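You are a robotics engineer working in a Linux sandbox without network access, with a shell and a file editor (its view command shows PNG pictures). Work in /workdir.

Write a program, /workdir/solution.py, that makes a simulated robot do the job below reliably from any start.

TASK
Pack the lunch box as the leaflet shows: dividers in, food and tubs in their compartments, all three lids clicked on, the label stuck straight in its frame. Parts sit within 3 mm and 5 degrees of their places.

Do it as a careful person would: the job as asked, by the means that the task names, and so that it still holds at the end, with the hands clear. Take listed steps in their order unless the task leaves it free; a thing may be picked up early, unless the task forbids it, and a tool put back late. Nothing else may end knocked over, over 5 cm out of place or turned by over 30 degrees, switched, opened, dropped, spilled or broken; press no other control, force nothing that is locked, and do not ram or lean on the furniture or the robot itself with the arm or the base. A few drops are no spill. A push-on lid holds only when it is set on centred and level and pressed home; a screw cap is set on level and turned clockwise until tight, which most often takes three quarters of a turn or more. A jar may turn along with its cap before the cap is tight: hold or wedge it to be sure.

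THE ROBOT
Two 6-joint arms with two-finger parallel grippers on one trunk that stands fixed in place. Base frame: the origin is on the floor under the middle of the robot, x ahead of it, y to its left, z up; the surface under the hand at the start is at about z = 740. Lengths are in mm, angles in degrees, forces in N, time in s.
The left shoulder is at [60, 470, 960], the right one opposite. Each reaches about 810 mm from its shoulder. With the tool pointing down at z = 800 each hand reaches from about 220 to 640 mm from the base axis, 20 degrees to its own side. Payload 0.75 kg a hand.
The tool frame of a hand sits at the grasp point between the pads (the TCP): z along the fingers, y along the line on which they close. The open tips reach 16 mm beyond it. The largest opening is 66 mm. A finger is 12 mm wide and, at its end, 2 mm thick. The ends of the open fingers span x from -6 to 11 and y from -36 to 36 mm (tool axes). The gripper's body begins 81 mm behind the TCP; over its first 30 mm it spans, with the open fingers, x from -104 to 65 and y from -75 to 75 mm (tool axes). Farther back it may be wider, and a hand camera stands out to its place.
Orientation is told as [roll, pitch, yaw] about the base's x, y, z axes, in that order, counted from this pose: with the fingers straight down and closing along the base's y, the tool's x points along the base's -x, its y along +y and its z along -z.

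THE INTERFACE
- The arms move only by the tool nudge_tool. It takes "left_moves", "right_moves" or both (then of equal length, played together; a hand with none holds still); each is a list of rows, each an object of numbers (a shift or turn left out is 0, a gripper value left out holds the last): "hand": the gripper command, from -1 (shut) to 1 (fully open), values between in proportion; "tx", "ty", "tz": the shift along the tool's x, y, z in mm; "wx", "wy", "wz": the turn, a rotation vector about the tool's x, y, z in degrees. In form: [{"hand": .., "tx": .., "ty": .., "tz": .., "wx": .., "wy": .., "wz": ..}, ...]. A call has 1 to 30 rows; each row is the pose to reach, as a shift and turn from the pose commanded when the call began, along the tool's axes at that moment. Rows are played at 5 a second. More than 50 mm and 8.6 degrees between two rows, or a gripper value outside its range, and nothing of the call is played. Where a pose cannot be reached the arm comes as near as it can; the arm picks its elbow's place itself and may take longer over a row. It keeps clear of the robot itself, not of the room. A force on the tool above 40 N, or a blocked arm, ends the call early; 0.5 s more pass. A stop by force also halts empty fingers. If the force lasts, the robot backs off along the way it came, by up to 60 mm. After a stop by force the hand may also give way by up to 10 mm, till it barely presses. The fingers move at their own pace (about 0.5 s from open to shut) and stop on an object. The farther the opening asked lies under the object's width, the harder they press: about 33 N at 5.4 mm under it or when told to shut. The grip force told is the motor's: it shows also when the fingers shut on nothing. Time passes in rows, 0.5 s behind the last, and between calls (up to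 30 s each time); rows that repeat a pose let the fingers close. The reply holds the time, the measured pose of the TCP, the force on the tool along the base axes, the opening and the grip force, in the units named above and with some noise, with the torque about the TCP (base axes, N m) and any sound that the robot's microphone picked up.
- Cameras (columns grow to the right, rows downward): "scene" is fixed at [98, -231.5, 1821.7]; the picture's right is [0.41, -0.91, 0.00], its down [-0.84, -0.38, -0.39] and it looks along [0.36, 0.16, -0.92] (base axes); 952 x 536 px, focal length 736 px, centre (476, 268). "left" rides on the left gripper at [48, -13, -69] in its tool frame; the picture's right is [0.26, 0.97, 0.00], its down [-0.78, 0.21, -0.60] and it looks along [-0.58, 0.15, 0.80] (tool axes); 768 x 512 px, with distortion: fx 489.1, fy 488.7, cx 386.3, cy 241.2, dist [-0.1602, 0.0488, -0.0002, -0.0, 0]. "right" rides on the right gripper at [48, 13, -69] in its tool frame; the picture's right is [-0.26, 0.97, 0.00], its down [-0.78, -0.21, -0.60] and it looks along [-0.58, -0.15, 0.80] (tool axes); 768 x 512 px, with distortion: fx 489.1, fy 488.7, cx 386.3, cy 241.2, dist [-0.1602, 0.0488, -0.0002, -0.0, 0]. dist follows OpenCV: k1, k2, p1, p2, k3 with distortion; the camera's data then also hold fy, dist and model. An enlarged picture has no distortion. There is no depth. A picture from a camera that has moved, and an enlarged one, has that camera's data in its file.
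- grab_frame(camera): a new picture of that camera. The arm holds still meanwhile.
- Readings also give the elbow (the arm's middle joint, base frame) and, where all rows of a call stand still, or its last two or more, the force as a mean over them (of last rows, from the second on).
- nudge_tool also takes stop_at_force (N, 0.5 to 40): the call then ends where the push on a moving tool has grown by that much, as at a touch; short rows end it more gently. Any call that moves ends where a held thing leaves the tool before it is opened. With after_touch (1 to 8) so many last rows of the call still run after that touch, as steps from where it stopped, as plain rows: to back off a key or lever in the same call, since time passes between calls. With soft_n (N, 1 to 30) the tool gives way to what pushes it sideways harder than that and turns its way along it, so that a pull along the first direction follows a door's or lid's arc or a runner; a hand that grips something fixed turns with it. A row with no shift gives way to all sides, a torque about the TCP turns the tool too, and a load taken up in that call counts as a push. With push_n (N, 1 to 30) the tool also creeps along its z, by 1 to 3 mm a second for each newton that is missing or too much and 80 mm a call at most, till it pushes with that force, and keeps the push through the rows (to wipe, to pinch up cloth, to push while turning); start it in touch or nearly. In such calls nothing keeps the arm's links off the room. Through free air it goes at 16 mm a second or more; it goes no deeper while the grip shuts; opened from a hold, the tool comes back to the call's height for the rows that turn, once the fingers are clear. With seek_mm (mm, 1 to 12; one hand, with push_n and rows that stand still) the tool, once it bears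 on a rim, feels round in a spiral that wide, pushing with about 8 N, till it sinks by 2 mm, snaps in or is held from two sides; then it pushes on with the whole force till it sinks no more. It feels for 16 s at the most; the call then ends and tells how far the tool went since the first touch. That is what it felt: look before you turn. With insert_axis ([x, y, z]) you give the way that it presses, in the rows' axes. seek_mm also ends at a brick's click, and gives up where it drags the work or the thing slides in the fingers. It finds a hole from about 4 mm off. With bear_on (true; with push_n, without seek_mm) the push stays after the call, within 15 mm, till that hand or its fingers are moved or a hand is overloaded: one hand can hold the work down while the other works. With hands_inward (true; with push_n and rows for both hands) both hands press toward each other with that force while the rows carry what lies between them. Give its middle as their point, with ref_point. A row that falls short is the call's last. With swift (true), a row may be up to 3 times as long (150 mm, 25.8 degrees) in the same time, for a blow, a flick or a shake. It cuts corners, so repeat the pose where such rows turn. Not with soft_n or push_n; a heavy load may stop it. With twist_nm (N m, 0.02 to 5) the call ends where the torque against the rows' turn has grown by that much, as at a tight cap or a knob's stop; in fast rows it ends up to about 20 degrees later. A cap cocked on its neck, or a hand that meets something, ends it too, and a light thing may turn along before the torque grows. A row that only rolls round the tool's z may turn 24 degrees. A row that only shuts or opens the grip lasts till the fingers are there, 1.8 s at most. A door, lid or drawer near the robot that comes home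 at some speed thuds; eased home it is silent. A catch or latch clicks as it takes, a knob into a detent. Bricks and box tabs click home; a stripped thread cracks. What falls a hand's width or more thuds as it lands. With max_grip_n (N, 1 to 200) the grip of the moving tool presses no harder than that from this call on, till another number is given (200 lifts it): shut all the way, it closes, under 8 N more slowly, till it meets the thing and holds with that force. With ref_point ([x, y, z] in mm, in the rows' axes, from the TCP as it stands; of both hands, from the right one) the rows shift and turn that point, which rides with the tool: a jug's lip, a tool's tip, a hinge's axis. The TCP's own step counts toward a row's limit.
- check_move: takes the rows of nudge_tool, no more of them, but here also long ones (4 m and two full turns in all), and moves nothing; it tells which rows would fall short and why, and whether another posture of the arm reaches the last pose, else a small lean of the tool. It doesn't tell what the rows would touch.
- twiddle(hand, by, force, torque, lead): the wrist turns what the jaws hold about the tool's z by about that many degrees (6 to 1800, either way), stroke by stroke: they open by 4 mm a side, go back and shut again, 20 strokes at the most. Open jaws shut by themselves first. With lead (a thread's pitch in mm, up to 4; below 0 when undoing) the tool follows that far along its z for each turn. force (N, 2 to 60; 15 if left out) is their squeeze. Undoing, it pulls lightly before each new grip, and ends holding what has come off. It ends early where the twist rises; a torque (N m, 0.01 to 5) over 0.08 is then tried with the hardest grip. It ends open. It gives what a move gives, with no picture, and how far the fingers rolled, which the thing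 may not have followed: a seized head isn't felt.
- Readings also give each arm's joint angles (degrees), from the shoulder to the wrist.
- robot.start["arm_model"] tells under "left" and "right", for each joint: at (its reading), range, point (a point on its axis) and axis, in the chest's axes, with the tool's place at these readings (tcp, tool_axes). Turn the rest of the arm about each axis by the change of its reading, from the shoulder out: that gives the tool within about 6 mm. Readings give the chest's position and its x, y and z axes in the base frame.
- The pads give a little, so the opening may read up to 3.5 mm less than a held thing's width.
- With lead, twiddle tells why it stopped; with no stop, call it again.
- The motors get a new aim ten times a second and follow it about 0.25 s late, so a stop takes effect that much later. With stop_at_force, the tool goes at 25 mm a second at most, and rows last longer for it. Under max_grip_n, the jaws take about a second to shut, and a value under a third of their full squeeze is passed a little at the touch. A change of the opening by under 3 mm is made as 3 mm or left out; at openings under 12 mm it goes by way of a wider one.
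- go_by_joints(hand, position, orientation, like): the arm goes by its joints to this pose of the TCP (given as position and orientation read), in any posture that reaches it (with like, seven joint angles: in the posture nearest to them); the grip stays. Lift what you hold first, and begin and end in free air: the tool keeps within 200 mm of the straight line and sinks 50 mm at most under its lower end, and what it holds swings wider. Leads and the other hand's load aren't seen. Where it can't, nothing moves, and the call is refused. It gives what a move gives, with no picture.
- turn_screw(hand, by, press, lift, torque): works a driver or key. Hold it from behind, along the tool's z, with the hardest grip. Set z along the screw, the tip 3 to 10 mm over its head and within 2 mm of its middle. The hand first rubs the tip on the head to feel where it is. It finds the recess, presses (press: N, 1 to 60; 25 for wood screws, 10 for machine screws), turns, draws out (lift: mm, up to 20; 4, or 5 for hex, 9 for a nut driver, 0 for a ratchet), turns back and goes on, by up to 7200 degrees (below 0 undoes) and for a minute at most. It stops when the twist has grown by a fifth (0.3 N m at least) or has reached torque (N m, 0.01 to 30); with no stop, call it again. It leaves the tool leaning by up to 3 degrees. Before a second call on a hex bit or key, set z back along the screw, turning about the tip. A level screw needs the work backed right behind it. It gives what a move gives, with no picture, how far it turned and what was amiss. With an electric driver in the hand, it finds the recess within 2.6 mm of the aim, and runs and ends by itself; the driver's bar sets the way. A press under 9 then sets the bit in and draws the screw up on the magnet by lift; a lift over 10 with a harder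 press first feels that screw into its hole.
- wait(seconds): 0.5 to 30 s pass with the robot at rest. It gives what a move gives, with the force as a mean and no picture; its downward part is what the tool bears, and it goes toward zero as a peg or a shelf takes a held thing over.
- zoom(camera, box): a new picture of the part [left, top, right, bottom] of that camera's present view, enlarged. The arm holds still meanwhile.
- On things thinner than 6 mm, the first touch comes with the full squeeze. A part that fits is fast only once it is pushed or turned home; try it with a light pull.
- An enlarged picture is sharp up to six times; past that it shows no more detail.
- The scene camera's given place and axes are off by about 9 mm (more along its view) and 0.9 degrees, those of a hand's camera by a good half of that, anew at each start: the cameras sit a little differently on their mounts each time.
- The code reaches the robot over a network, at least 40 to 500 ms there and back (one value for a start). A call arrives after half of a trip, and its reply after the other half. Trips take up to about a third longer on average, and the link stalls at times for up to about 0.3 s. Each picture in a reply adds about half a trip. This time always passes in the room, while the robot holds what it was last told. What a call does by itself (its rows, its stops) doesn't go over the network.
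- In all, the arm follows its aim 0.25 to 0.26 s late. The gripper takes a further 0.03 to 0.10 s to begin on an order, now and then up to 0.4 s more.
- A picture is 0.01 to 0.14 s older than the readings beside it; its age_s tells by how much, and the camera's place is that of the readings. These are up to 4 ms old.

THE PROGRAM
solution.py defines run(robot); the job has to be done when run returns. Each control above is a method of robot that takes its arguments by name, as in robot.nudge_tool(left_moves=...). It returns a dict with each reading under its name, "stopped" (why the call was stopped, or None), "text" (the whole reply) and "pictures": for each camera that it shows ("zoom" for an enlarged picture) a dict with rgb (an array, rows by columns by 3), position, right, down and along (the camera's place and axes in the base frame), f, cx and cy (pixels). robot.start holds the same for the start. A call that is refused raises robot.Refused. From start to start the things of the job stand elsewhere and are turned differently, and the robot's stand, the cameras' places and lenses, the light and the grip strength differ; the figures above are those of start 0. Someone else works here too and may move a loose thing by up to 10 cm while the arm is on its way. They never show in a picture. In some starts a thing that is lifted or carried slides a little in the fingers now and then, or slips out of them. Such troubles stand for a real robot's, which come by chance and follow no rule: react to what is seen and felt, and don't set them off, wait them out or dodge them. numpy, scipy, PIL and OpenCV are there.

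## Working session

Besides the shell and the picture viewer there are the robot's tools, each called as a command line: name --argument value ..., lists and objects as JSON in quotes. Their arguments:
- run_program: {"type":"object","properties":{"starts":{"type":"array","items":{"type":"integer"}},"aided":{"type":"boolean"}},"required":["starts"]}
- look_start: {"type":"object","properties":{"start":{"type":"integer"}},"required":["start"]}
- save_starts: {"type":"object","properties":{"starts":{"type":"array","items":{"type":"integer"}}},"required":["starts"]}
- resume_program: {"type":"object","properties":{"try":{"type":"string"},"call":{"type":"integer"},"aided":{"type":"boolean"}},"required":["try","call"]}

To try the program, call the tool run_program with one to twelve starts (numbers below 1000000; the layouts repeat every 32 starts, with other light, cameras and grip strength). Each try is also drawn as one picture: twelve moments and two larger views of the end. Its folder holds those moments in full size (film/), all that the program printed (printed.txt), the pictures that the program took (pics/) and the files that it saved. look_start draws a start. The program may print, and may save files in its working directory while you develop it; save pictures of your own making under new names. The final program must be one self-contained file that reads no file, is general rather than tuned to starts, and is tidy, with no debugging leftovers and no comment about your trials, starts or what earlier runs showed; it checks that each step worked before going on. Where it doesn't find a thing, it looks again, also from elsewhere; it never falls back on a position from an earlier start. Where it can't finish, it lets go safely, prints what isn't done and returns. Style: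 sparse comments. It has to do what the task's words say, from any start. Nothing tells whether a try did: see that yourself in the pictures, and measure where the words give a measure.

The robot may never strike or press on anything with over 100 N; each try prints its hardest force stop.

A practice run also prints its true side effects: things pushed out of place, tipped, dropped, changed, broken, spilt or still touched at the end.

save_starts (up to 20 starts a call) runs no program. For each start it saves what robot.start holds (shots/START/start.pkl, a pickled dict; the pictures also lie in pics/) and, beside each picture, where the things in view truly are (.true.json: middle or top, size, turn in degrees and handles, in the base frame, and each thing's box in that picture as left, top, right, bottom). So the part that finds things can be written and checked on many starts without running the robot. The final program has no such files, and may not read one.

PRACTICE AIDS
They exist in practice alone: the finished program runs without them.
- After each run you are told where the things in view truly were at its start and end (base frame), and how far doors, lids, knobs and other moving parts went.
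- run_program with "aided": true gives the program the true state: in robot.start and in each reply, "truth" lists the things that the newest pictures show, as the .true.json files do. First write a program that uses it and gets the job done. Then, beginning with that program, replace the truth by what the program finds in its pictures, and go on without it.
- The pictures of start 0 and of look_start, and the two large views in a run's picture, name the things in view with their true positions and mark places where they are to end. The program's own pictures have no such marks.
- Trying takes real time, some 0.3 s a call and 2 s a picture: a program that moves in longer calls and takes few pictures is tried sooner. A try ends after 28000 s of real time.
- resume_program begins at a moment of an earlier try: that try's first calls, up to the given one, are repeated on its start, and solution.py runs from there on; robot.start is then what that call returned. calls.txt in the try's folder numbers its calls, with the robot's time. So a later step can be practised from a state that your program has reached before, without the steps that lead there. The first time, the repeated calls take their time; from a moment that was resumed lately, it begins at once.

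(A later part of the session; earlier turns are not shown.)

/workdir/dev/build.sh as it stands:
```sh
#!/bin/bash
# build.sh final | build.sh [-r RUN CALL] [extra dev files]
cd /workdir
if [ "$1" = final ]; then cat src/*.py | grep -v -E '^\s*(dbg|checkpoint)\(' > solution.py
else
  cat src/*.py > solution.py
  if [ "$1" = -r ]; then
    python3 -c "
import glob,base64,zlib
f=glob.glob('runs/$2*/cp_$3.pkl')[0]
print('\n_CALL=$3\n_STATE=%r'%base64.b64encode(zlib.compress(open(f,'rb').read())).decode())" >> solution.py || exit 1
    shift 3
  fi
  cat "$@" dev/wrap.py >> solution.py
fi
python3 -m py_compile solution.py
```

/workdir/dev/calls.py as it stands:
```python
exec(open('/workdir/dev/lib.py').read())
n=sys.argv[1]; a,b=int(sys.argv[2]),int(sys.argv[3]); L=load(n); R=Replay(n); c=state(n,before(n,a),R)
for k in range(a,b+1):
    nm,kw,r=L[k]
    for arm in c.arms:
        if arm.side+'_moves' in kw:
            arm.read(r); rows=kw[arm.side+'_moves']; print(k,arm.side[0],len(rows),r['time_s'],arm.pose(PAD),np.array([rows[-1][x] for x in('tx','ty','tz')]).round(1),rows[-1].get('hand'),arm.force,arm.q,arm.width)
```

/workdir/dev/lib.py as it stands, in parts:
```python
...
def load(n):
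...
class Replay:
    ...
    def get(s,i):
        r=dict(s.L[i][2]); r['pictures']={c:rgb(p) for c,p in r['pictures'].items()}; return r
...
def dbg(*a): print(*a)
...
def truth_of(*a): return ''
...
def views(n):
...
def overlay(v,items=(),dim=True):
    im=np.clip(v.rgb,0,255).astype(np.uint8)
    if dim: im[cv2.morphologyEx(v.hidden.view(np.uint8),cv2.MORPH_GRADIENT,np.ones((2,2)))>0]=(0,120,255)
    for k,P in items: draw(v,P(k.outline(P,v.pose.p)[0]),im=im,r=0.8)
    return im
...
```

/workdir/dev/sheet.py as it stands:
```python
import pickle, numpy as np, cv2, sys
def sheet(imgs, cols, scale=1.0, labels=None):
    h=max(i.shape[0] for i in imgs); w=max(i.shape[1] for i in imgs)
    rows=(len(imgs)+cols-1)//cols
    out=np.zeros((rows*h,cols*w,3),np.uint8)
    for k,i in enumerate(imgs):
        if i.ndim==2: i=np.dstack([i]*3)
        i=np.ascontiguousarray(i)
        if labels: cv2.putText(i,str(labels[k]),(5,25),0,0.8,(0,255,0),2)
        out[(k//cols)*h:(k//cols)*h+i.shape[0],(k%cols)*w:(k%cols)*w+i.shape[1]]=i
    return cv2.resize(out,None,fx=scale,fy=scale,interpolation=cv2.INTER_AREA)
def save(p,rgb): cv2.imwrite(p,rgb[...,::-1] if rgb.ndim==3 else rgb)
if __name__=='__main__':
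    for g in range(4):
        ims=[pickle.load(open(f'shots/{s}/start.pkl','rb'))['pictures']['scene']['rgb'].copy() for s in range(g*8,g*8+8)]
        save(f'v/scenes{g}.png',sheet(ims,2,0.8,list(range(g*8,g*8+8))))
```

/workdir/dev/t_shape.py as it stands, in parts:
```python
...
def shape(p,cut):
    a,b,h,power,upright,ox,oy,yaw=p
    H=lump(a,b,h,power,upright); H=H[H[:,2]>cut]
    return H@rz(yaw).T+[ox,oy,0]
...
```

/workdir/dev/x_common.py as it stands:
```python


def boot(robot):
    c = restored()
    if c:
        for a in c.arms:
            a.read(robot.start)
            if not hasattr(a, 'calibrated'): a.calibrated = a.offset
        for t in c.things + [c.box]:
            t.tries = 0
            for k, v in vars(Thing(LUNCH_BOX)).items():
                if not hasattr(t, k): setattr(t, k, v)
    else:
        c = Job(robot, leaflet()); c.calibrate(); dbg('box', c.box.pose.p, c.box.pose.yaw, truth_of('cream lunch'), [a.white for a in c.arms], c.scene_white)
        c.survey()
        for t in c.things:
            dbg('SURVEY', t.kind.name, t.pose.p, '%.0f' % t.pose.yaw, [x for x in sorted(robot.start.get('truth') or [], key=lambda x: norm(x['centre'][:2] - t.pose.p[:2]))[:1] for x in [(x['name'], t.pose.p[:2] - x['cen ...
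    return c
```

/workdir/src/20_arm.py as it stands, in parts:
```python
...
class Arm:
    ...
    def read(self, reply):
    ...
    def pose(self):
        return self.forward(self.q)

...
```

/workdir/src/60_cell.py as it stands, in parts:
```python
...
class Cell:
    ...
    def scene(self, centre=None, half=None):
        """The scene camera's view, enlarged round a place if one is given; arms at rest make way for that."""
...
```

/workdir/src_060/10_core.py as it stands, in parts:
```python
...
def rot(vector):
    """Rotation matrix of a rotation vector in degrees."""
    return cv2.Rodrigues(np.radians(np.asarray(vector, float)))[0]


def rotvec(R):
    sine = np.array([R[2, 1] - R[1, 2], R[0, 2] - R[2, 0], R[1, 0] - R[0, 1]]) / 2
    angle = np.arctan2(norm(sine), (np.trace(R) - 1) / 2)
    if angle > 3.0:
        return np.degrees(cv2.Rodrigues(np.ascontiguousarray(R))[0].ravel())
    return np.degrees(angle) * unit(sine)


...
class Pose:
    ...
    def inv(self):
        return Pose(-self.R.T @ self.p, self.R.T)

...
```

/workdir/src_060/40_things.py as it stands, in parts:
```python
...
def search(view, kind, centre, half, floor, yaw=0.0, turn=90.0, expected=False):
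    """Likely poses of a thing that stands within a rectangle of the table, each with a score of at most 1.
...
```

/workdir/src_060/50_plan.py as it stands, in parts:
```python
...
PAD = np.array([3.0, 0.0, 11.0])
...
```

run_program --starts '[102,203,115,296]' --aided true

```text
start 102: the program ran to its end; ended at 265 s after 109 calls; force stops 0; side effects: none; picture: runs/069_start102/film.png
truly, at the start (base frame, mm): cream lunch box middle [335.0, -204.0, 765.0], turned 92.0 degrees; long divider middle [559.0, -286.0, 766.0], turned -92.0 degrees; short divider middle [489.0, -284.0, 766.0], turned -92.0 degrees; short divider middle [524.0, -285.0, 766.0], turned -92.0 degrees; small croquette middle [359.0, 224.0, 759.0], turned -90.0 degrees; glazed rib middle [359.0, 124.0, 758.0], turned -90.0 degrees; rice roll slice middle [358.0, 28.0, 755.0], turned -90.0 degrees; rice roll slice middle [282.0, 29.0, 755.0], turned -90.0 degrees; chicken bite middle [281.0, 228.0, 758.0], turned -90.0 degrees; chicken bite middle [281.0, 161.0, 758.0], turned -90.0 degrees; chicken bite middle [281.0, 94.0, 758.0], turned -90.0 degrees; radish tub middle [652.0, 78.0, 755.0], turned 30.0 degrees; sauce tub middle [536.0, 21.0, 755.0], turned -64.0 degrees; lunch box label middle [467.0, -553.0, 815.0], turned -95.0 degrees; round tub lid middle [494.0, 148.0, 745.0], turned -21.0 degrees; round tub lid middle [586.0, 206.0, 745.0], turned 152.0 degrees
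truly, at the end (base frame, mm): cream lunch box middle [335.0, -198.0, 765.0], turned 92.0 degrees; long divider middle [336.0, -197.0, 764.0], turned -88.0 degrees; short divider middle [486.0, -284.0, 766.0], turned -92.0 degrees; short divider middle [519.0, -285.0, 766.0], turned -92.0 degrees; small croquette middle [359.0, 224.0, 759.0], turned -90.0 degrees; glazed rib middle [359.0, 124.0, 758.0], turned -90.0 degrees; rice roll slice middle [358.0, 28.0, 755.0], turned -90.0 degrees; rice roll slice middle [282.0, 29.0, 755.0], turned -90.0 degrees; chicken bite middle [281.0, 228.0, 758.0], turned -90.0 degrees; chicken bite middle [281.0, 161.0, 758.0], turned -90.0 degrees; chicken bite middle [281.0, 94.0, 758.0], turned -90.0 degrees; radish tub middle [652.0, 78.0, 755.0], turned 30.0 degrees; sauce tub middle [536.0, 21.0, 755.0], turned -64.0 degrees; lunch box label middle [467.0, -553.0, 815.0], turned -95.0 degrees; round tub lid middle [494.0, 148.0, 745.0], turned -21.0 degrees; round tub lid middle [586.0, 206.0, 745.0], turned 152.0 degrees

start 203: the program ran to its end; ended at 534 s after 143 calls; force stops 0; side effects: none; picture: runs/069_start203/film.png
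truly, at the start (base frame, mm): cream lunch box middle [419.0, -227.0, 765.0], turned 104.0 degrees; long divider middle [663.0, -173.0, 766.0], turned -86.0 degrees; short divider middle [594.0, -179.0, 766.0], turned -86.0 degrees; short divider middle [628.0, -176.0, 766.0], turned -86.0 degrees; small croquette middle [399.0, 226.0, 759.0], turned -89.0 degrees; glazed rib middle [401.0, 126.0, 758.0], turned -89.0 degrees; rice roll slice middle [402.0, 31.0, 755.0], turned -89.0 degrees; rice roll slice middle [326.0, 30.0, 755.0], turned -89.0 degrees; chicken bite middle [322.0, 229.0, 758.0], turned -89.0 degrees; chicken bite middle [322.0, 162.0, 758.0], turned -89.0 degrees; chicken bite middle [323.0, 95.0, 758.0], turned -89.0 degrees; radish tub middle [560.0, 102.0, 755.0], turned -74.0 degrees; sauce tub middle [526.0, -31.0, 755.0], turned 1.0 degrees; lunch box label middle [609.0, -417.0, 815.0], turned -89.0 degrees; round tub lid middle [654.0, 102.0, 745.0], turned -85.0 degrees; round tub lid middle [608.0, 235.0, 745.0], turned -36.0 degrees
truly, at the end (base frame, mm): cream lunch box middle [419.0, -227.0, 765.0], turned 104.0 degrees; long divider middle [660.0, -180.0, 761.0], turned -91.0 degrees; short divider middle [592.0, -180.0, 766.0], turned -85.0 degrees; short divider middle [630.0, -177.0, 766.0], turned -85.0 degrees; small croquette middle [399.0, 226.0, 759.0], turned -89.0 degrees; glazed rib middle [401.0, 126.0, 758.0], turned -89.0 degrees; rice roll slice middle [402.0, 31.0, 755.0], turned -89.0 degrees; rice roll slice middle [326.0, 30.0, 755.0], turned -89.0 degrees; chicken bite middle [322.0, 229.0, 758.0], turned -89.0 degrees; chicken bite middle [322.0, 162.0, 758.0], turned -89.0 degrees; chicken bite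 middle [323.0, 95.0, 758.0], turned -89.0 degrees; radish tub middle [560.0, 102.0, 755.0], turned -74.0 degrees; sauce tub middle [526.0, -31.0, 755.0], turned 1.0 degrees; lunch box label middle [609.0, -417.0, 815.0], turned -89.0 degrees; round tub lid middle [654.0, 102.0, 745.0], turned -85.0 degrees; round tub lid middle [608.0, 235.0, 745.0], turned -36.0 degrees

start 115: the program ran to its end; ended at 32 s after 15 calls; force stops 0; side effects: none; picture: runs/069_start115/film.png
truly, at the start (base frame, mm): cream lunch box middle [345.0, -5.0, 765.0], turned 90.0 degrees; long divider middle [565.0, 4.0, 766.0], turned -90.0 degrees; short divider middle [495.0, 4.0, 766.0], turned -90.0 degrees; short divider middle [530.0, 4.0, 766.0], turned -90.0 degrees; small croquette middle [315.0, 397.0, 759.0], turned -83.0 degrees; glazed rib middle [327.0, 297.0, 758.0], turned -83.0 degrees; rice roll slice middle [338.0, 203.0, 755.0], turned -83.0 degrees; rice roll slice middle [263.0, 194.0, 755.0], turned -83.0 degrees; chicken bite middle [237.0, 392.0, 758.0], turned -83.0 degrees; chicken bite middle [245.0, 325.0, 758.0], turned -83.0 degrees; chicken bite middle [253.0, 259.0, 758.0], turned -83.0 degrees; radish tub middle [520.0, 464.0, 755.0], turned 89.0 degrees; sauce tub middle [440.0, 283.0, 755.0], turned -99.0 degrees; lunch box label middle [467.0, -235.0, 815.0], turned -75.0 degrees; round tub lid middle [526.0, 183.0, 745.0], turned 85.0 degrees; round tub lid middle [695.0, 310.0, 745.0], turned 130.0 degrees
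truly, at the end (base frame, mm): cream lunch box middle [345.0, -5.0, 765.0], turned 90.0 degrees; long divider middle [565.0, 4.0, 766.0], turned -90.0 degrees; short divider middle [495.0, 4.0, 766.0], turned -90.0 degrees; short divider middle [530.0, 4.0, 766.0], turned -90.0 degrees; small croquette middle [315.0, 397.0, 759.0], turned -83.0 degrees; glazed rib middle [327.0, 297.0, 758.0], turned -83.0 degrees; rice roll slice middle [338.0, 203.0, 755.0], turned -83.0 degrees; rice roll slice middle [263.0, 194.0, 755.0], turned -83.0 degrees; chicken bite middle [237.0, 392.0, 758.0], turned -83.0 degrees; chicken bite middle [245.0, 325.0, 758.0], turned -83.0 degrees; chicken bite middle [253.0, 259.0, 758.0], turned -83.0 degrees; radish tub middle [520.0, 464.0, 755.0], turned 89.0 degrees; sauce tub middle [440.0, 283.0, 755.0], turned -99.0 degrees; lunch box label middle [467.0, -235.0, 815.0], turned -75.0 degrees; round tub lid middle [526.0, 183.0, 745.0], turned 85.0 degrees; round tub lid middle [695.0, 310.0, 745.0], turned 130.0 degrees
.pose.yaw, truth_of('cream lunch'), [a.white for a in c.arms], c.scene_white)
                               ~~~~~~~~~~~^^
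  File "solution.py", line 1546, in calibrate
    raise Failed("the cameras couldn't be calibrated on the box")
<run_path>.Failed: the cameras couldn't be calibrated on the box

start 296: the program ran to its end; ended at 275 s after 113 calls; force stops 0; side effects: none; picture: runs/069_start296/film.png
truly, at the start (base frame, mm): cream lunch box middle [366.0, -174.0, 765.0], turned -8.0 degrees; long divider middle [602.0, -125.0, 766.0], turned -90.0 degrees; short divider middle [532.0, -125.0, 766.0], turned -90.0 degrees; short divider middle [567.0, -125.0, 766.0], turned -90.0 degrees; small croquette middle [350.0, 251.0, 759.0], turned -89.0 degrees; glazed rib middle [351.0, 151.0, 758.0], turned -89.0 degrees; rice roll slice middle [352.0, 56.0, 755.0], turned -89.0 degrees; rice roll slice middle [276.0, 55.0, 755.0], turned -89.0 degrees; chicken bite middle [272.0, 254.0, 758.0], turned -89.0 degrees; chicken bite middle [272.0, 187.0, 758.0], turned -89.0 degrees; chicken bite middle [273.0, 120.0, 758.0], turned -89.0 degrees; radish tub middle [476.0, 39.0, 755.0], turned 63.0 degrees; sauce tub middle [579.0, 38.0, 755.0], turned 1.0 degrees; lunch box label middle [486.0, -458.0, 815.0], turned -79.0 degrees; round tub lid middle [733.0, 214.0, 745.0], turned -175.0 degrees; round tub lid middle [599.0, 274.0, 745.0], turned 104.0 degrees
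truly, at the end (base frame, mm): cream lunch box middle [362.0, -173.0, 765.0], turned -8.0 degrees; long divider middle [362.0, -173.0, 764.0], turned -8.0 degrees; short divider middle [531.0, -125.0, 766.0], turned -90.0 degrees; short divider middle [566.0, -125.0, 766.0], turned -90.0 degrees; small croquette middle [350.0, 251.0, 759.0], turned -89.0 degrees; glazed rib middle [351.0, 151.0, 758.0], turned -89.0 degrees; rice roll slice middle [352.0, 56.0, 755.0], turned -89.0 degrees; rice roll slice middle [276.0, 55.0, 755.0], turned -89.0 degrees; chicken bite middle [272.0, 254.0, 758.0], turned -89.0 degrees; chicken bite middle [272.0, 187.0, 758.0], turned -89.0 degrees; chicken bite middle [273.0, 120.0, 758.0], turned -89.0 degrees; radish tub middle [476.0, 39.0, 755.0], turned 63.0 degrees; sauce tub middle [579.0, 38.0, 755.0], turned 1.0 degrees; lunch box label middle [486.0, -458.0, 815.0], turned -79.0 degrees; round tub lid middle [733.0, 214.0, 745.0], turned -175.0 degrees; round tub lid middle [599.0, 274.0, 745.0], turned 104.0 degrees
```

```bash
cd /workdir; for s in 102 296; do echo == $s; grep -v -E "traced| way | came |calibration|^ " runs/069_start$s/dev.txt | cut -c1-170; done; echo == 115; cut -c1-150 runs/069_start115/dev.txt | head -20
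```

```text
== 102
[4]    scene [  0.39   9.21 -11.56  -0.13  -1.05   0.89] 351 374
[58]    scene [  0.16   8.86 -12.03  -0.11  -1.08   0.9 ] 356 374
[58] box [ 336.32 -203.85  740.  ] -87.95284186073037 [([335.0, -204.0, 765.0], 92.0, 0)] [array([1.1 , 0.99, 0.91]), array([1.12, 1.03, 0.86])] [1.08 0.99 0.93]
[63] SURVEY long divider [ 560.61 -286.7   746.  ] -92 [('long divider', array([ 1.61, -0.7 ]))]
[63] SURVEY short divider [ 525.71 -285.41  746.  ] -93 [('short divider', array([ 1.71, -0.41]))]
[63] SURVEY short divider [ 490.67 -284.06  746.  ] -92 [('short divider', array([ 1.67, -0.06]))]
[63] SURVEY croquette [362.76 223.18 744.  ] -92 [('small croquette', array([ 3.76, -0.82]))]
[63] SURVEY rib [361.08 121.9  744.  ] -91 [('glazed rib', array([ 2.08, -2.1 ]))]
[63] SURVEY chicken bite [283.93 161.04 744.  ] -0 [('chicken bite', array([2.93, 0.04]))]
[63] SURVEY chicken bite [284.53 228.11 744.  ] -0 [('chicken bite', array([3.53, 0.11]))]
[63] SURVEY chicken bite [283.3   93.82 744.  ] 0 [('chicken bite', array([ 2.3 , -0.18]))]
[63] SURVEY rice roll [284.72  30.17 744.  ] -0 [('rice roll slice', array([2.72, 1.17]))]
[63] SURVEY rice roll [360.87  29.57 744.  ] -0 [('rice roll slice', array([2.87, 1.57]))]
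[63] SURVEY radish tub [655.55  77.88 740.  ] -0 [('radish tub', array([ 3.55, -0.12]))]
[63] SURVEY sauce tub [538.54  20.4  740.  ] -0 [('sauce tub', array([ 2.54, -0.6 ]))]
[63] SURVEY tub lid [587.23 200.9  740.  ] 0 [('round tub lid', array([ 1.23, -5.1 ]))]
[63] SURVEY tub lid [494.98 143.15 740.  ] 0 [('round tub lid', array([ 0.98, -4.85]))]
[63] SURVEY big lid [ 318.51 -513.51  740.  ] -86 [('lunch box label', array([-148.49,   39.49]))]
[63] SURVEY label [ 468.17 -553.7   815.5 ] -95 [('lunch box label', array([ 1.17, -0.7 ]))]
== checkpoint 63 t 131.1
[69] long divider right boxed cost 0.4 lean 0 [ 336.32 -203.85  744.  ] [ 19.58  47.85  68.33   2.42  63.55 -67.15] [ 43.44  25.11 113.08   2.28  41.52 -47.74]
[73]    spot [ 0.25 -0.01  0.03]
[77]       lower [-1.19 -0.77 -1.94 -0.48  0.52  0.11] [-2.2 -1.   2.1]
[79]    grip [-2.09 -0.37 -1.76 -0.37  0.61  0.02] width 1.8 force 32.3
[81]       sight box [ 336.38 -203.95  740.  ] -88.0 score 1 fit 0.95 vis 0.91 [([335.0, -204.0, 765.0], 92.0, 0)]
[82]    trim [-0.14 -0.06 -0.06 -0.01  0.04 -0.02] 43 43
[82]    pivoted -1.6 fit 0.97 vis 0.13 [([335.0, -204.0, 765.0], 92.0, 0)] [ 0.   -0.01 -0.08 -0.    0.   -0.02]
[82]    slid 0.8 fit 0.98 gain 0.02
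[86]       slot -1 [ 0.74 -0.88 -0.07 -0.03 -0.5  -0.29] [-3.  -5.5  1. ]
[87]       sight box [ 336.25 -201.72  740.  ] -87.9 score 1 fit 0.96 vis 0.83 [([335.0, -202.0, 765.0], 92.0, 0)]
[87]       drag True [-2.23 -0.09 -0.  ] 0.02
[88]       centre -1 [-0.14  0.07  0.04  0.16 -0.18 -0.03] [-0.4 -0.7 -1.8]
[89]       slot -1 [ 0.41  1.06 -0.24  0.11 -0.44 -0.02] [0.7 0.5 1.5]
[90]       sight box [ 336.18 -198.48  740.  ] -88.0 score 1 fit 0.98 vis 0.81 [([335.0, -199.0, 765.0], 92.0, 0)]
[90]       drag True [-3.24  0.17 -0.  ] -0.06
[92]       centre -1 [-0.6  -1.04 -1.84  0.02 -0.31  0.29] [ 3.1  3.1 -0.3]
[93]       lower [ 0.24  0.79  0.76 -0.12 -0.01  0.01] [-1.   0.2  1.9]
[94]       lower [0.79 1.47 0.41 0.3  0.04 0.26] [0.4 0.5 2.3]
[95]       lower [ 1.22  0.49  0.59  0.24 -0.25 -0.11] [1.1 0.9 2.1]
[96]       lower [ 0.14 -0.62 -0.66  0.07 -0.13 -0.17] [-0.1 -1.9  1.7]
[97]       lower [ 0.59 -0.07  0.4  -0.12 -0.01  0.05] [-4.9 -4.   1.8]
[99]    release [ 1.02  7.03 -0.31  0.2  -0.4  -0.09] [-1.8 -0.4 -2.1]
[103]       sight box [ 337.01 -197.65  740.  ] -88.2 score 1 fit 0.99 vis 1.00 [([335.0, -198.0, 765.0], 92.0, 0)]
[109]    above [-1.6  -0.15  0.05 -0.03 -0.25 -0.  ]
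[109]    lies long divider 1.00 0 0 [0.45 0.02] ('true', array([-1.,  1.,  0.]), 0, 0)
DONE
real 260 s, cpu 60 s, sim 265.1
== 296
[5]    scene [-18.65  37.43   8.75  -0.67  -0.05  -1.19] 353 374
[60]    scene [-18.7   37.37   9.    -0.67  -0.05  -1.19] 364 374
[60] box [ 365.19 -171.23  740.  ] -8.104942605371487 [([366.0, -174.0, 765.0], -8.0, 0)] [array([1.1, 1. , 0.9]), array([1.11, 1.  , 0.89])] [1.08 1.01 0.92]
[69] SURVEY long divider [ 601.96 -121.9   746.  ] -90 [('long divider', array([-0.04,  3.1 ]))]
[69] SURVEY short divider [ 567.13 -121.77  746.  ] -90 [('short divider', array([0.13, 3.23]))]
[69] SURVEY short divider [ 532.   -122.09  746.  ] -90 [('short divider', array([0.  , 2.91]))]
[69] SURVEY croquette [349.27 253.58 744.  ] -90 [('small croquette', array([-0.73,  2.58]))]
[69] SURVEY rib [349.45 152.98 744.  ] -91 [('glazed rib', array([-1.55,  1.98]))]
[69] SURVEY chicken bite [270.87 257.06 744.  ] 0 [('chicken bite', array([-1.13,  3.06]))]
[69] SURVEY chicken bite [271.61 189.79 744.  ] 0 [('chicken bite', array([-0.39,  2.79]))]
[69] SURVEY chicken bite [272.22 122.61 744.  ] 0 [('chicken bite', array([-0.78,  2.61]))]
[69] SURVEY rice roll [351.55  58.92 744.  ] -0 [('rice roll slice', array([-0.45,  2.92]))]
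[69] SURVEY rice roll [275.43  58.01 744.  ] -0 [('rice roll slice', array([-0.57,  3.01]))]
[69] SURVEY radish tub [476.07  42.7  740.  ] -0 [('radish tub', array([0.07, 3.7 ]))]
[69] SURVEY sauce tub [579.11  41.06 740.  ] -0 [('sauce tub', array([0.11, 3.06]))]
[69] SURVEY tub lid [596.6  276.77 740.  ] 0 [('round tub lid', array([-2.4 ,  2.77]))]
[69] SURVEY tub lid [730.27 216.27 740.  ] 0 [('round tub lid', array([-2.73,  2.27]))]
[69] SURVEY big lid [ 320.26 -500.92  740.  ] -86 [('lunch box label', array([-165.74,  -42.92]))]
[69] SURVEY label [ 486.08 -456.14  815.5 ] -79 [('lunch box label', array([0.08, 1.86]))]
== checkpoint 69 t 164.6
[75] long divider right boxed cost 12.6 lean 30 [ 365.19 -171.23  744.  ] [ 21.83  62.39  45.69  26.77  64.44 100.21] [33.1  51.36 68.54 14.27 84.5  35.74]
[78]    spot [-0.24 -0.   -0.01]
[82]       lower [-1.18 -1.03 -0.97 -0.27  0.51  0.08] [-12.6  -6.2   2.8]
[84]    grip [-0.37 -0.67 -0.16 -0.18  0.34 -0.02] width 2.2 force 27.0
[87]       sight box [ 365.09 -171.34  740.  ] -8.1 score 1 fit 0.98 vis 0.64 [([366.0, -174.0, 765.0], -8.0, 0)]
[88]    trim [ 0.06 -0.06  0.27 -0.   -0.   -0.02] 41 41
[88]    pivoted -1.5 fit 1.00 vis 0.12 [([367.0, -174.0, 846.0], -8.0, 1)] [-0.   -0.02 -0.07 -0.07 -0.    0.1 ]
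[88]    slid 0.7 fit 0.93 gain 0.00
[92]       slot -1 [ 2.14 -1.41  0.24 -0.12 -0.33 -0.04] [ 9.4  6.  -2.3]
[93]       sight box [ 364.49 -171.3   740.  ] -8.2 score 1 fit 0.99 vis 0.63 [([365.0, -174.0, 765.0], -8.0, 0)]
[93]       drag True [-0.61 -0.   -0.  ] -0.02
[94]       slot -1 [ 1.54 -0.65 -0.12 -0.09 -0.54 -0.09] [ 8.9  4.8 -1.4]
[95]       sight box [ 363.13 -171.05  740.  ] -8.2 score 1 fit 0.99 vis 0.64 [([364.0, -173.0, 765.0], -8.0, 0)]
[95]       drag True [-1.38  0.17 -0.  ] -0.06
[95]       centre -1 [ 0.11 -0.46 -0.13 -0.09 -0.54 -0.03] [ 8.9  4.8 -1.4]
[96]       slot -1 [-0.17 -2.01 -0.76 -0.26 -0.21 -0.29] [-7.5 -4.9  0.8]
[97]       sight box [ 361.13 -170.99  740.  ] -8.1 score 1 fit 1.00 vis 0.63 [([362.0, -173.0, 765.0], -8.0, 0)]
[97]       drag True [-1.99 -0.44 -0.  ] 0.10
[98]       centre -1 [-1.13 -0.63 -0.71 -0.12 -0.07  0.08] [-8.5 -5.3 -0.1]
[99]       lower [-1.11 -0.92 -0.29 -0.11 -0.23 -0.02] [-8.5 -5.3  1.7]
[100]       lower [-0.39 -0.47 -0.43 -0.14  0.47  0.08] [-9.  -5.1  0.4]
[101]       lower [ 0.09 -0.08  0.17  0.11  0.08  0.11] [-1.1 -0.5  1.8]
[102]       lower [ 0.67  0.41  0.78  0.13 -0.14 -0.1 ] [1.8 1.6 2.6]
[103]       lower [ 0.54  0.21  1.48  0.1  -0.15 -0.16] [1.1 1.2 3. ]
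[105]    release [-4.13  0.76  0.38  0.12 -0.06 -0.03] [ 4.5  3.3 -1.4]
[109]       sight box [ 361.53 -170.67  740.  ] -8.2 score 1 fit 0.97 vis 1.00 [([362.0, -173.0, 765.0], -8.0, 0)]
[113]    above [ 0.41  0.13  0.42  0.    0.09 -0.04]
[113]    lies long divider 1.00 0 0 [-0.02 -0.16] ('true', array([0., 0., 0.]), 0, 0)
DONE
real 277 s, cpu 62 s, sim 275.1
== 115
[4]    scene [-5.52 -8.88 12.25 -1.24  0.67 -0.3 ] 189 374
[6]    scene [ -6.73 -12.21  16.75  -0.98   0.76  -0.16] 188 374
[10]    scene [ 8.12  0.34 -8.4   0.67  1.8  -2.41] 29 374
[13]    scene [ -8.08 -14.47  12.01  -1.04   0.44  -0.22] 183 374
[15]    scene [ -8.15 -14.3   12.43  -1.03   0.46  -0.21] 191 374
Traceback (most recent call last):
  File "solution.py", line 2655, in run
    _R[0] = _Log(robot); _run(_R[0])
                         ~~~~^^^^^^^
  File "solution.py", line 2593, in run
    c = boot(robot)
  File "solution.py", line 2585, in boot
    c = Job(robot, leaflet()); c.calibrate(); dbg('box', c.box.pose.p, c.box.pose.yaw, truth_of('cream lunch'), [a.white for a in c.arms], c.scene_whi
                               ~~~~~~~~~~~^^
  File "solution.py", line 1546, in calibrate
    raise Failed("the cameras couldn't be calibrated on the box")
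<run_path>.Failed: the cameras couldn't be calibrated on the box
real 34 s, cpu 8 s, sim 27.3
```

```bash
cd /workdir && grep -v -E "traced| way | came |calibration|^ " runs/069_start203/dev.txt | cut -c1-170 | head -70
```

```text
[5]    scene [17.06 -8.39 -6.96  0.6   0.33  1.08] 299 374
[7]    scene [17.2  -8.44 -6.89  0.6   0.33  1.08] 296 374
[9]    scene [17.17 -8.47 -7.05  0.61  0.32  1.09] 297 374
[11]    scene [16.91 -8.38 -7.07  0.61  0.32  1.07] 297 374
[13]    scene [16.93 -8.36 -7.    0.6   0.32  1.07] 301 374
[62]    scene [16.58 -8.49 -7.07  0.61  0.3   1.06] 308 374
[62] box [ 417.29 -226.86  740.  ] -75.88408753968643 [([419.0, -227.0, 765.0], 104.0, 0)] [array([1.14, 0.98, 0.88]), array([1.06, 0.99, 0.95])] [1.08 0.99 0.93]
[73] SURVEY long divider [ 662.22 -174.51  746.  ] -86 [('long divider', array([-0.78, -1.51]))]
[73] SURVEY short divider [ 627.6  -175.55  746.  ] -86 [('short divider', array([-0.4 ,  0.45]))]
[73] SURVEY short divider [ 592.58 -179.6   746.  ] -85 [('short divider', array([-1.42, -0.6 ]))]
[73] SURVEY croquette [398.97 224.41 744.  ] -93 [('small croquette', array([-0.03, -1.59]))]
[73] SURVEY rib [397.85 126.38 744.  ] -89 [('glazed rib', array([-3.15,  0.38]))]
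[73] SURVEY chicken bite [321.5   93.27 744.  ] -0 [('chicken bite', array([-1.5 , -1.73]))]
[73] SURVEY chicken bite [320.19 227.1  744.  ] -0 [('chicken bite', array([-1.81, -1.9 ]))]
[73] SURVEY chicken bite [320.78 160.63 744.  ] 0 [('chicken bite', array([-1.22, -1.37]))]
[73] SURVEY rice roll [324.91  30.86 744.  ] -0 [('rice roll slice', array([-1.09,  0.86]))]
[73] SURVEY rice roll [401.07  31.74 744.  ] -0 [('rice roll slice', array([-0.93,  0.74]))]
[73] SURVEY radish tub [559.76 102.76 740.  ] -0 [('radish tub', array([-0.24,  0.76]))]
[73] SURVEY sauce tub [524.7  -30.52 740.  ] -0 [('sauce tub', array([-1.3 ,  0.48]))]
[73] SURVEY tub lid [649.79  96.39 740.  ] 0 [('round tub lid', array([-4.21, -5.61]))]
[73] SURVEY tub lid [603.71 228.64 740.  ] 0 [('round tub lid', array([-4.29, -6.36]))]
[73] SURVEY big lid [ 406.14 -539.1   740.  ] -103 [('lunch box label', array([-202.86, -122.1 ]))]
[73] SURVEY label [ 608.2  -416.03  815.5 ] -89 [('lunch box label', array([-0.8 ,  0.97]))]
== checkpoint 73 t 193.1
[74] long divider right boxed cost 25.1 lean 21 [ 417.29 -226.86  744.  ] [ 21.92  62.65  41.22   4.04  55.74 104.86] [ 24.32  29.8  105.42  13.    43.53  91.05]
[78]    spot [-0.81 -0.06  0.  ]
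[82]       lower [-4.27 -3.18 -7.1  -0.62  1.   -0.01] [-12.7  -4.8   1.3]
[85]    grip [-1.35 -1.1  -1.42 -0.45  0.32  0.09] width 3.4 force 33.9
[87]    mishap the right hand was stopped on its way
[87]    mishap the right hand was stopped on its way
[90]       sight box [ 417.31 -226.97  740.  ] -75.9 score 1 fit 0.79 vis 1.00 [([419.0, -227.0, 765.0], 104.0, 0)]
[96]    above [ 0.26 -0.1   0.16 -0.04  0.03 -0.02]
== checkpoint 96 t 251.3
FAILED the long divider isn't to be found
Traceback (most recent call last):
<run_path>.Failed: the long divider isn't to be found
real 579 s, cpu 217 s, sim 507.2
```

```bash
cd /workdir && awk '/^\[8[0-9]\]|^   <call 8/' runs/069_start203/dev.txt | cut -c1-250; grep "<call" runs/069_start203/dev.txt | cut -c1-250; python3 dev/calls.py 069_start203 74 89; python3 - <<'E'
exec(open('dev/lib.py').read())
ims=[]
for n,ks in (('069_start115',(4,13)),('069_start203',(5,78,96,98))):
    V=views(n); print(list(V))
    ims+=[overlay(V[k]) for k in ks if k in V]
save('v/a.png',sheet([cv2.resize(i,(760,int(760*i.shape[0]/i.shape[1]))) for i in ims],3,0.8,list(range(len(ims)))))
E
```

```text
[82]       lower [-4.27 -3.18 -7.1  -0.62  1.   -0.01] [-12.7  -4.8   1.3]
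[85]    grip [-1.35 -1.1  -1.42 -0.45  0.32  0.09] width 3.4 force 33.9
   <call 87 t=220.0> stopped in row 7 (right hand): the held thing left the tool; the commanded pose is now the measured one []
[87]       way [119.54  22.19 -10.85   1.65 -10.74  -5.84]
[87]    mishap the right hand was stopped on its way
[87]    mishap the right hand was stopped on its way
   <call 87 t=220.0> stopped in row 7 (right hand): the held thing left the tool; the commanded pose is now the measured one []
75 r 30 202.6 [ 638.09 -514.35  894.61] [330.9 575.5 151.9] 0.09090909090909083 [-8.   0.9 -0.8] [-5.22 39.28 61.64  1.96 64.9  82.58] 35.9
76 r 7 204.8 [ 664.67 -370.74  846.55] [148.   15.1  53.5] 0.09090909090909083 [-12.   -2.7   0.1] [ 8.53 48.56 54.17  2.19 61.46 94.3 ] 35.9
77 r 10 207.5 [ 649.   -210.14  798.61] [157.4 -27.3  55.9] 0.09090909090909083 [-2.8 -1.5  1.7] [ 22.93  57.51  46.96   3.03  56.45 106.02] 35.9
79 r 1 208.8 [ 648.45 -210.24  798.19] [-2.8  3.6 -4.8] None [-1.2 -0.5  0.1] [ 22.95  57.59  46.83   2.97  56.71 106.04] 35.9
80 r 1 209.9 [ 648.36 -211.73  796.24] [0. 0. 0.] -0.48484848484848486 [7.7 2.9 0.4] [ 22.95  57.56  47.25   2.55  56.34 106.05] 16.9
81 r 2 211.1 [ 658.7  -219.39  801.65] [ -7.5  18.  -13.6] None [10.3  4.4 -3.2] [ 21.71  57.31  47.18   3.64  54.79 104.81] 16.9
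82 r 5 212.8 [ 660.42 -216.04  770.42] [  1.2 -18.3  44.4] None [-12.7  -4.8   1.3] [ 21.87  62.44  42.76   3.81  55.57 104.86] 16.9
83 r 1 213.8 [ 664.59 -213.72  777.17] [  4.8  11.4 -12.9] None [-5.7 -2.3 -0.4] [ 21.94  62.39  41.78   3.77  55.6  104.78] 16.9
84 r 1 214.7 [ 664.81 -214.05  776.05] [-5.3 -3.6  2.8] None [ 9.3  3.5 -0.8] [ 21.95  62.44  41.91   3.63  55.35 104.83] 16.9
85 r 1 215.8 [ 663.44 -213.93  776.15] [0. 0. 0.] -1.0 [-1.1 -0.8  1.8] [ 21.97  62.41  41.85   3.7   55.81 104.91] 3.4
86 r 4 217.3 [ 659.   -215.47  784.16] [ 4.9 -6.6 -9.3] None [13.1  4.9  1.1] [ 22.04  59.21  46.91   3.7   53.04 104.94] 2.3
87 r 17 220.0 [ 658.07 -214.69  858.21] [   4.1  -83.3 -124.3] None [9.9 4.1 0. ] [ 22.14  54.39  41.86   3.13  63.12 105.76] 0.0
88 r 30 226.8 [ 218.3  -785.66 1046.26] [-478.9 -388.1 -422. ] None [ 2.9 -5.4  2.2] [-65.35  -3.21  94.48   2.67  84.47  26.7 ] 0.0
89 r 8 229.2 [  42.35 -690.3  1048.81] [  87.9 -179.8  -19.2] None [ 0.9 -5.   1.9] [-96.59 -23.84 113.64   1.54  92.05  -1.93] 0.0
[3, 4, 5, 6, 8, 10, 12, 13, 14, 15]
[4, 5, 6, 7, 8, 9, 10, 11, 12, 13, 62, 63, 65, 67, 68, 69, 72, 74, 78, 90, 94, 99, 104, 109, 114, 120, 125, 130, 135, 140, 142, 143]
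```

```bash
cd /workdir && python3 - <<'E'
exec(open('dev/lib.py').read())
ims=[]
for n,ks in (('069_start115',(4,13)),('069_start203',(5,78,94,99,104,109,142))):
    V=views(n)
    ims+=[overlay(V[k]) for k in ks if k in V]
save('v/a.png',sheet([cv2.resize(i,(760,int(760*i.shape[0]/i.shape[1])))[:560] for i in ims],3,0.8,list(range(len(ims)))))
E
```

```text
(no output)
```

View /workdir/v/a.png

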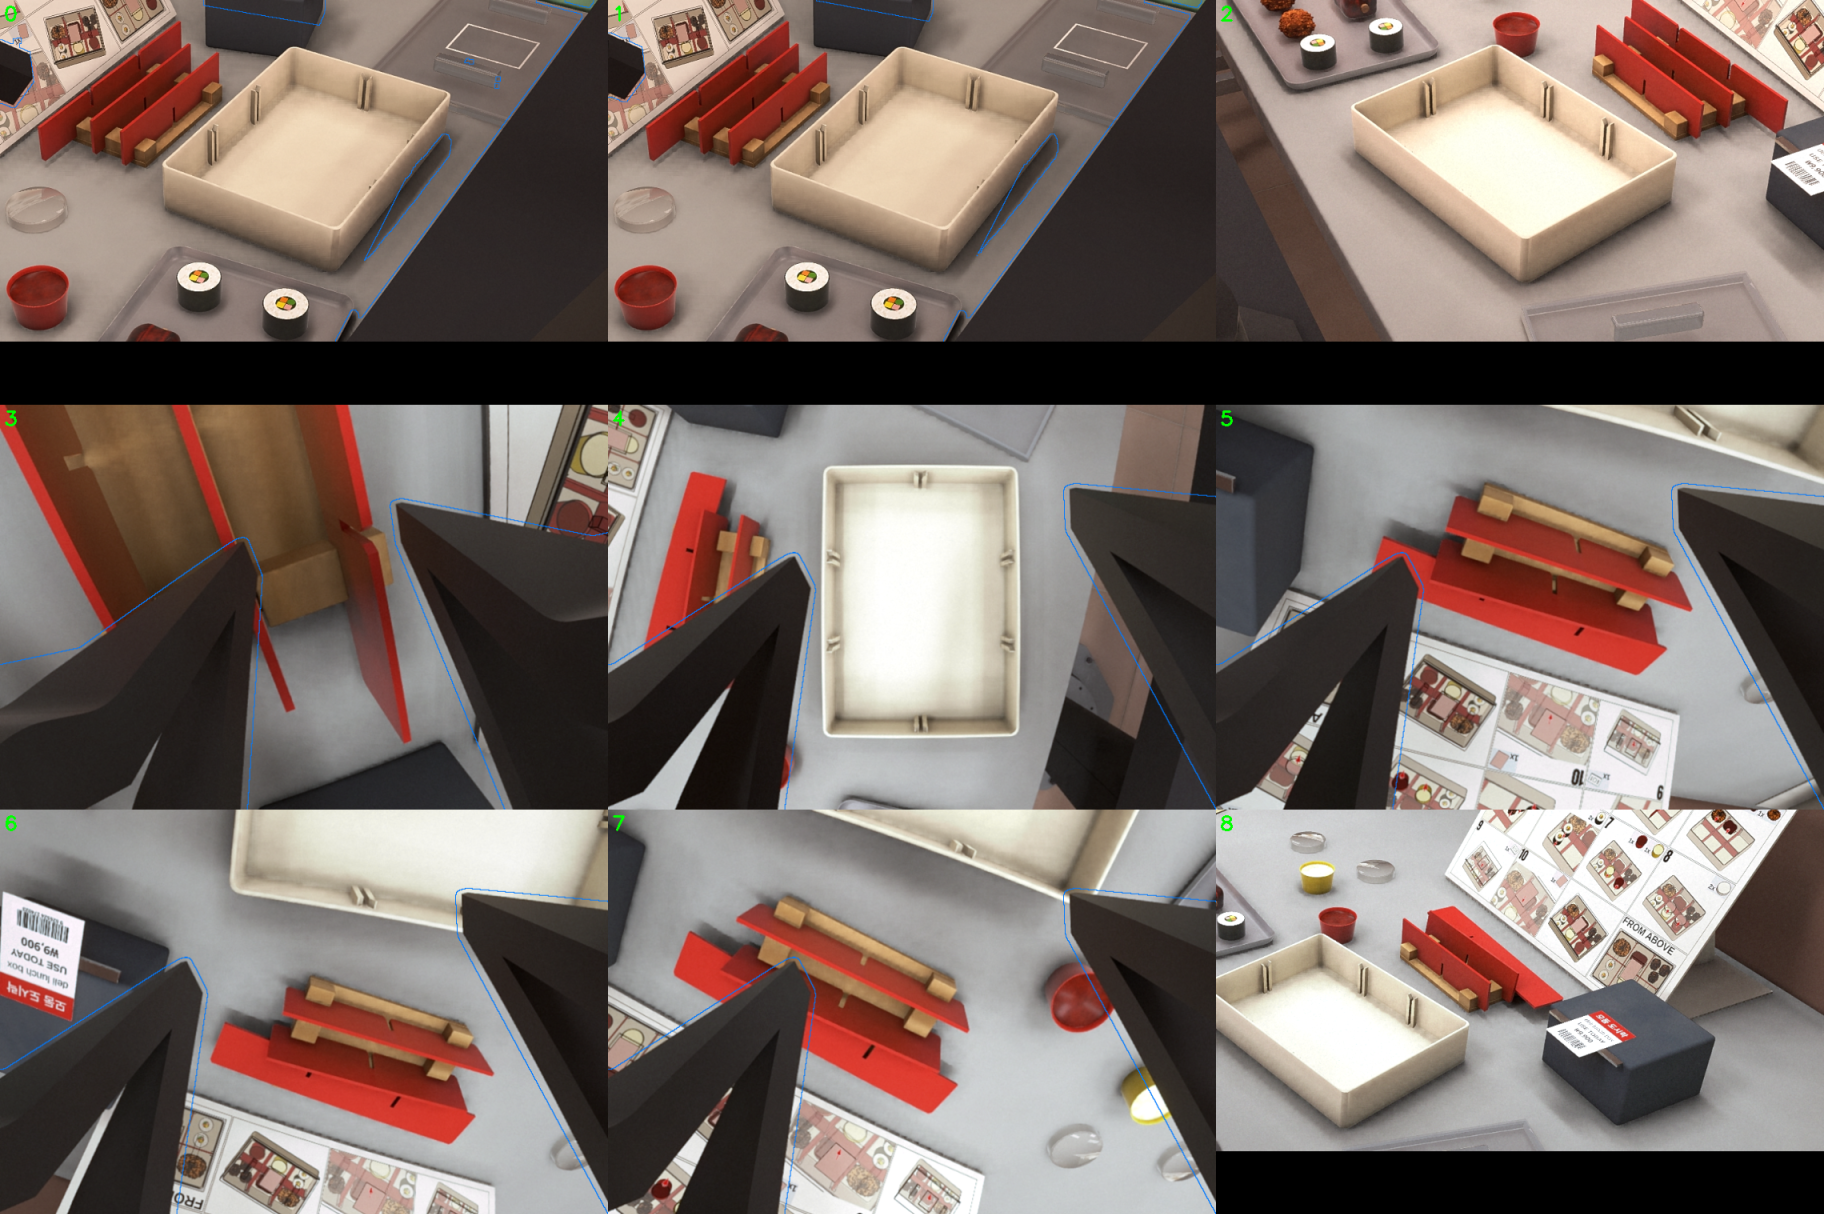

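```bash
cd /workdir && python3 - <<'E'
import glob,re
n=0;tot={}
for f in sorted(glob.glob('runs/0[3-6]*/dev.txt')):
    last=None; L=open(f).read().split('\n')
    for i,l in enumerate(L):
        m=re.match(r'\[(\d+)\] (long divider|short divider|croquette|rib|chicken bite|rice roll|radish tub|sauce tub|tub lid|closed tub|big lid) (right|left) (\w+) cost (\S+) lean (\d+)',l)
        if m: last=m.groups(); tot[m.group(2)]=tot.get(m.group(2),0)+1
        if 'held thing left' in l: print(f[5:-8],last,re.search(r'call \d+',l).group(0),re.search(r'row \d+',l).group(0))
print(tot)
E
```

```text
038_start0 ('266', 'chicken bite', 'right', 'boxed', '6.4', '23') call 275 row 7
038_start37 ('286', 'chicken bite', 'right', 'boxed', '30.8', '20') call 295 row 8
040_start26 ('78', 'long divider', 'right', 'boxed', '18.3', '21') call 88 row 5
041_start18 ('242', 'chicken bite', 'right', 'boxed', '9.1', '23') call 252 row 4
041_start21 ('223', 'chicken bite', 'right', 'boxed', '8.1', '23') call 236 row 8
041_start46 ('162', 'croquette', 'right', 'boxed', '6.7', '0') call 170 row 7
042_start12 ('226', 'chicken bite', 'right', 'boxed', '19.2', '25') call 235 row 4
042_start26 ('243', 'chicken bite', 'right', 'boxed', '13.3', '23') call 255 row 4
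042_start26 ('645', 'big lid', 'right', 'boxed', '2.3', '0') call 653 row 5
042_start37 ('136', 'croquette', 'left', 'relay', '10.6', '20') call 143 row 15
042_start37 ('259', 'chicken bite', 'right', 'boxed', '45.1', '25') call 274 row 8
042_start37 ('277', 'chicken bite', 'right', 'boxed', '32.7', '25') call 287 row 4
042_start46 ('332', 'chicken bite', 'right', 'boxed', '3.5', '0') call 347 row 1
042_start46 ('332', 'chicken bite', 'right', 'boxed', '3.5', '0') call 348 row 1
045_start0 ('66', 'long divider', 'right', 'boxed', '33.9', '26') call 76 row 12
045_start19 ('504', 'chicken bite', 'right', 'relay', '13.7', '0') call 515 row 12
051_start0 ('235', 'rib', 'left', 'relay', '2.4', '0') call 243 row 6
051_start10 ('247', 'chicken bite', 'right', 'boxed', '13.1', '20') call 255 row 8
051_start10 ('346', 'chicken bite', 'right', 'boxed', '6.3', '10') call 355 row 7
051_start13 ('339', 'chicken bite', 'right', 'boxed', '11.0', '24') call 348 row 6
051_start25 ('191', 'croquette', 'right', 'boxed', '6.9', '0') call 199 row 8
054_start33 ('301', 'chicken bite', 'right', 'relay', '11.7', '0') call 312 row 7
055_start67 ('400', 'chicken bite', 'left', 'relay', '1.9', '12') call 408 row 8
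055_start69 ('196', 'croquette', 'left', 'relay', '9.9', '20') call 205 row 9
060_start103 ('496', 'radish tub', 'right', 'boxed', '2.1', '0') call 506 row 8
060_start105 ('252', 'rib', 'right', 'boxed', '2.5', '0') call 260 row 7
060_start109 ('182', 'croquette', 'left', 'boxed', '9.3', '5') call 191 row 7
060_start109 ('301', 'chicken bite', 'right', 'boxed', '11.3', '21') call 311 row 8
060_start109 ('785', 'big lid', 'right', 'boxed', '4.4', '0') call 793 row 9
060_start109 ('802', 'big lid', 'right', 'boxed', '4.5', '0') call 809 row 8
060_start76 ('166', 'croquette', 'left', 'relay', '4.6', '0') call 175 row 7
060_start76 ('335', 'chicken bite', 'right', 'boxed', '7.9', '23') call 344 row 14
069_start203 ('74', 'long divider', 'right', 'boxed', '25.1', '21') call 87 row 7
{'big lid': 104, 'long divider': 154, 'short divider': 261, 'croquette': 194, 'rib': 219, 'chicken bite': 608, 'rice roll': 226, 'radish tub': 157, 'sauce tub': 154, 'tub lid': 280, 'closed tub': 43}
```

```bash
cd /workdir && python3 - <<'E'
exec(open('dev/lib.py').read())
L=load('069_start203')
open('dev/x_rel.py','w').write('''
R86=%r
ROWS=%r
def run(robot):
    c = boot(robot); arm = c.right
    def look(t):
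        c.scene(np.array([650,-190]),75); dbg(t, arm.pose(PAD), arm.force, arm.width, truth_of('long'), truth_of('short'))
    look('before')
    arm.read(robot.nudge_tool(right_moves=[dict(hand=-1.0)], max_grip_n=200.0)); look('shut')
    arm.read(robot.nudge_tool(**R86)); look('back')
    P=[Pose()]+[Pose([r['tx'],r['ty'],r['tz']],rot([r['wx'],r['wy'],r['wz']])) for r in ROWS]
    for a,b in ((0,1),(1,2),(2,3),(3,4),(4,5),(5,7)):
        rr=[P[a].inv()*P[k] for k in range(a+1,b+1)]
        arm.read(robot.nudge_tool(right_moves=[dict(zip(("tx","ty","tz","wx","wy","wz"),map(float,np.r_[s.p,rotvec(s.R)]))) for s in rr])); look('row %%d'%%b)
''' % (L[86][1],L[87][1]['right_moves']))
for x in L[87][1]['right_moves'][:9]: print('  ',np.array([x[a] for a in ('tx','ty','tz','wx','wy','wz')]),x.get('hand'))
E
dev/build.sh -r 069_start203 73 dev/x_common.py dev/x_rel.py
```

```text
   [  1.99  11.9  -15.38  -1.32   0.19   0.37] None
   [  3.4   15.68 -26.68  -1.35   0.11   0.36] None
   [  5.85  21.41 -44.07  -1.36   0.08   0.42] None
   [  8.31  27.13 -61.46  -1.38   0.05   0.49] None
   [ 10.03  31.12 -73.64  -1.39   0.02   0.54] None
   [ 11.06  33.51 -80.94  -1.39   0.01   0.57] None
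   [ 11.55  34.65 -84.42  -1.4    0.     0.59] None
   [ 11.72  35.05 -85.64  -1.4    0.     0.59] None
   [ 11.58  26.54 -83.55  -0.27   0.09  -0.13] None
```

resume_program --try "runs/069_start203" --call 84 --aided true

```text
start 203: the program ran to its end; ended at 228 s after 17 calls; force stops 0; side effects: none; picture: runs/070_start203/film.png
truly, at the start (base frame, mm): cream lunch box middle [419.0, -227.0, 765.0], turned 104.0 degrees; long divider middle [663.0, -173.0, 766.0], turned -86.0 degrees; short divider middle [594.0, -179.0, 766.0], turned -86.0 degrees; short divider middle [628.0, -176.0, 766.0], turned -86.0 degrees; small croquette middle [399.0, 226.0, 759.0], turned -89.0 degrees; glazed rib middle [401.0, 126.0, 758.0], turned -89.0 degrees; rice roll slice middle [402.0, 31.0, 755.0], turned -89.0 degrees; rice roll slice middle [326.0, 30.0, 755.0], turned -89.0 degrees; chicken bite middle [322.0, 229.0, 758.0], turned -89.0 degrees; chicken bite middle [322.0, 162.0, 758.0], turned -89.0 degrees; chicken bite middle [323.0, 95.0, 758.0], turned -89.0 degrees; radish tub middle [560.0, 102.0, 755.0], turned -74.0 degrees; sauce tub middle [526.0, -31.0, 755.0], turned 1.0 degrees; lunch box label middle [609.0, -417.0, 815.0], turned -89.0 degrees; round tub lid middle [654.0, 102.0, 745.0], turned -85.0 degrees; round tub lid middle [608.0, 235.0, 745.0], turned -36.0 degrees
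truly, at the end (base frame, mm): cream lunch box middle [419.0, -227.0, 765.0], turned 104.0 degrees; long divider middle [658.0, -179.0, 761.0], turned -88.0 degrees; short divider middle [596.0, -180.0, 766.0], turned -86.0 degrees; short divider middle [631.0, -177.0, 766.0], turned -86.0 degrees; small croquette middle [399.0, 226.0, 759.0], turned -89.0 degrees; glazed rib middle [401.0, 126.0, 758.0], turned -89.0 degrees; rice roll slice middle [402.0, 31.0, 755.0], turned -89.0 degrees; rice roll slice middle [326.0, 30.0, 755.0], turned -89.0 degrees; chicken bite middle [322.0, 229.0, 758.0], turned -89.0 degrees; chicken bite middle [322.0, 162.0, 758.0], turned -89.0 degrees; chicken bite middle [323.0, 95.0, 758.0], turned -89.0 degrees; radish tub middle [560.0, 102.0, 755.0], turned -74.0 degrees; sauce tub middle [526.0, -31.0, 755.0], turned 1.0 degrees; lunch box label middle [609.0, -417.0, 815.0], turned -89.0 degrees; round tub lid middle [654.0, 102.0, 745.0], turned -85.0 degrees; round tub lid middle [608.0, 235.0, 745.0], turned -36.0 degrees
```

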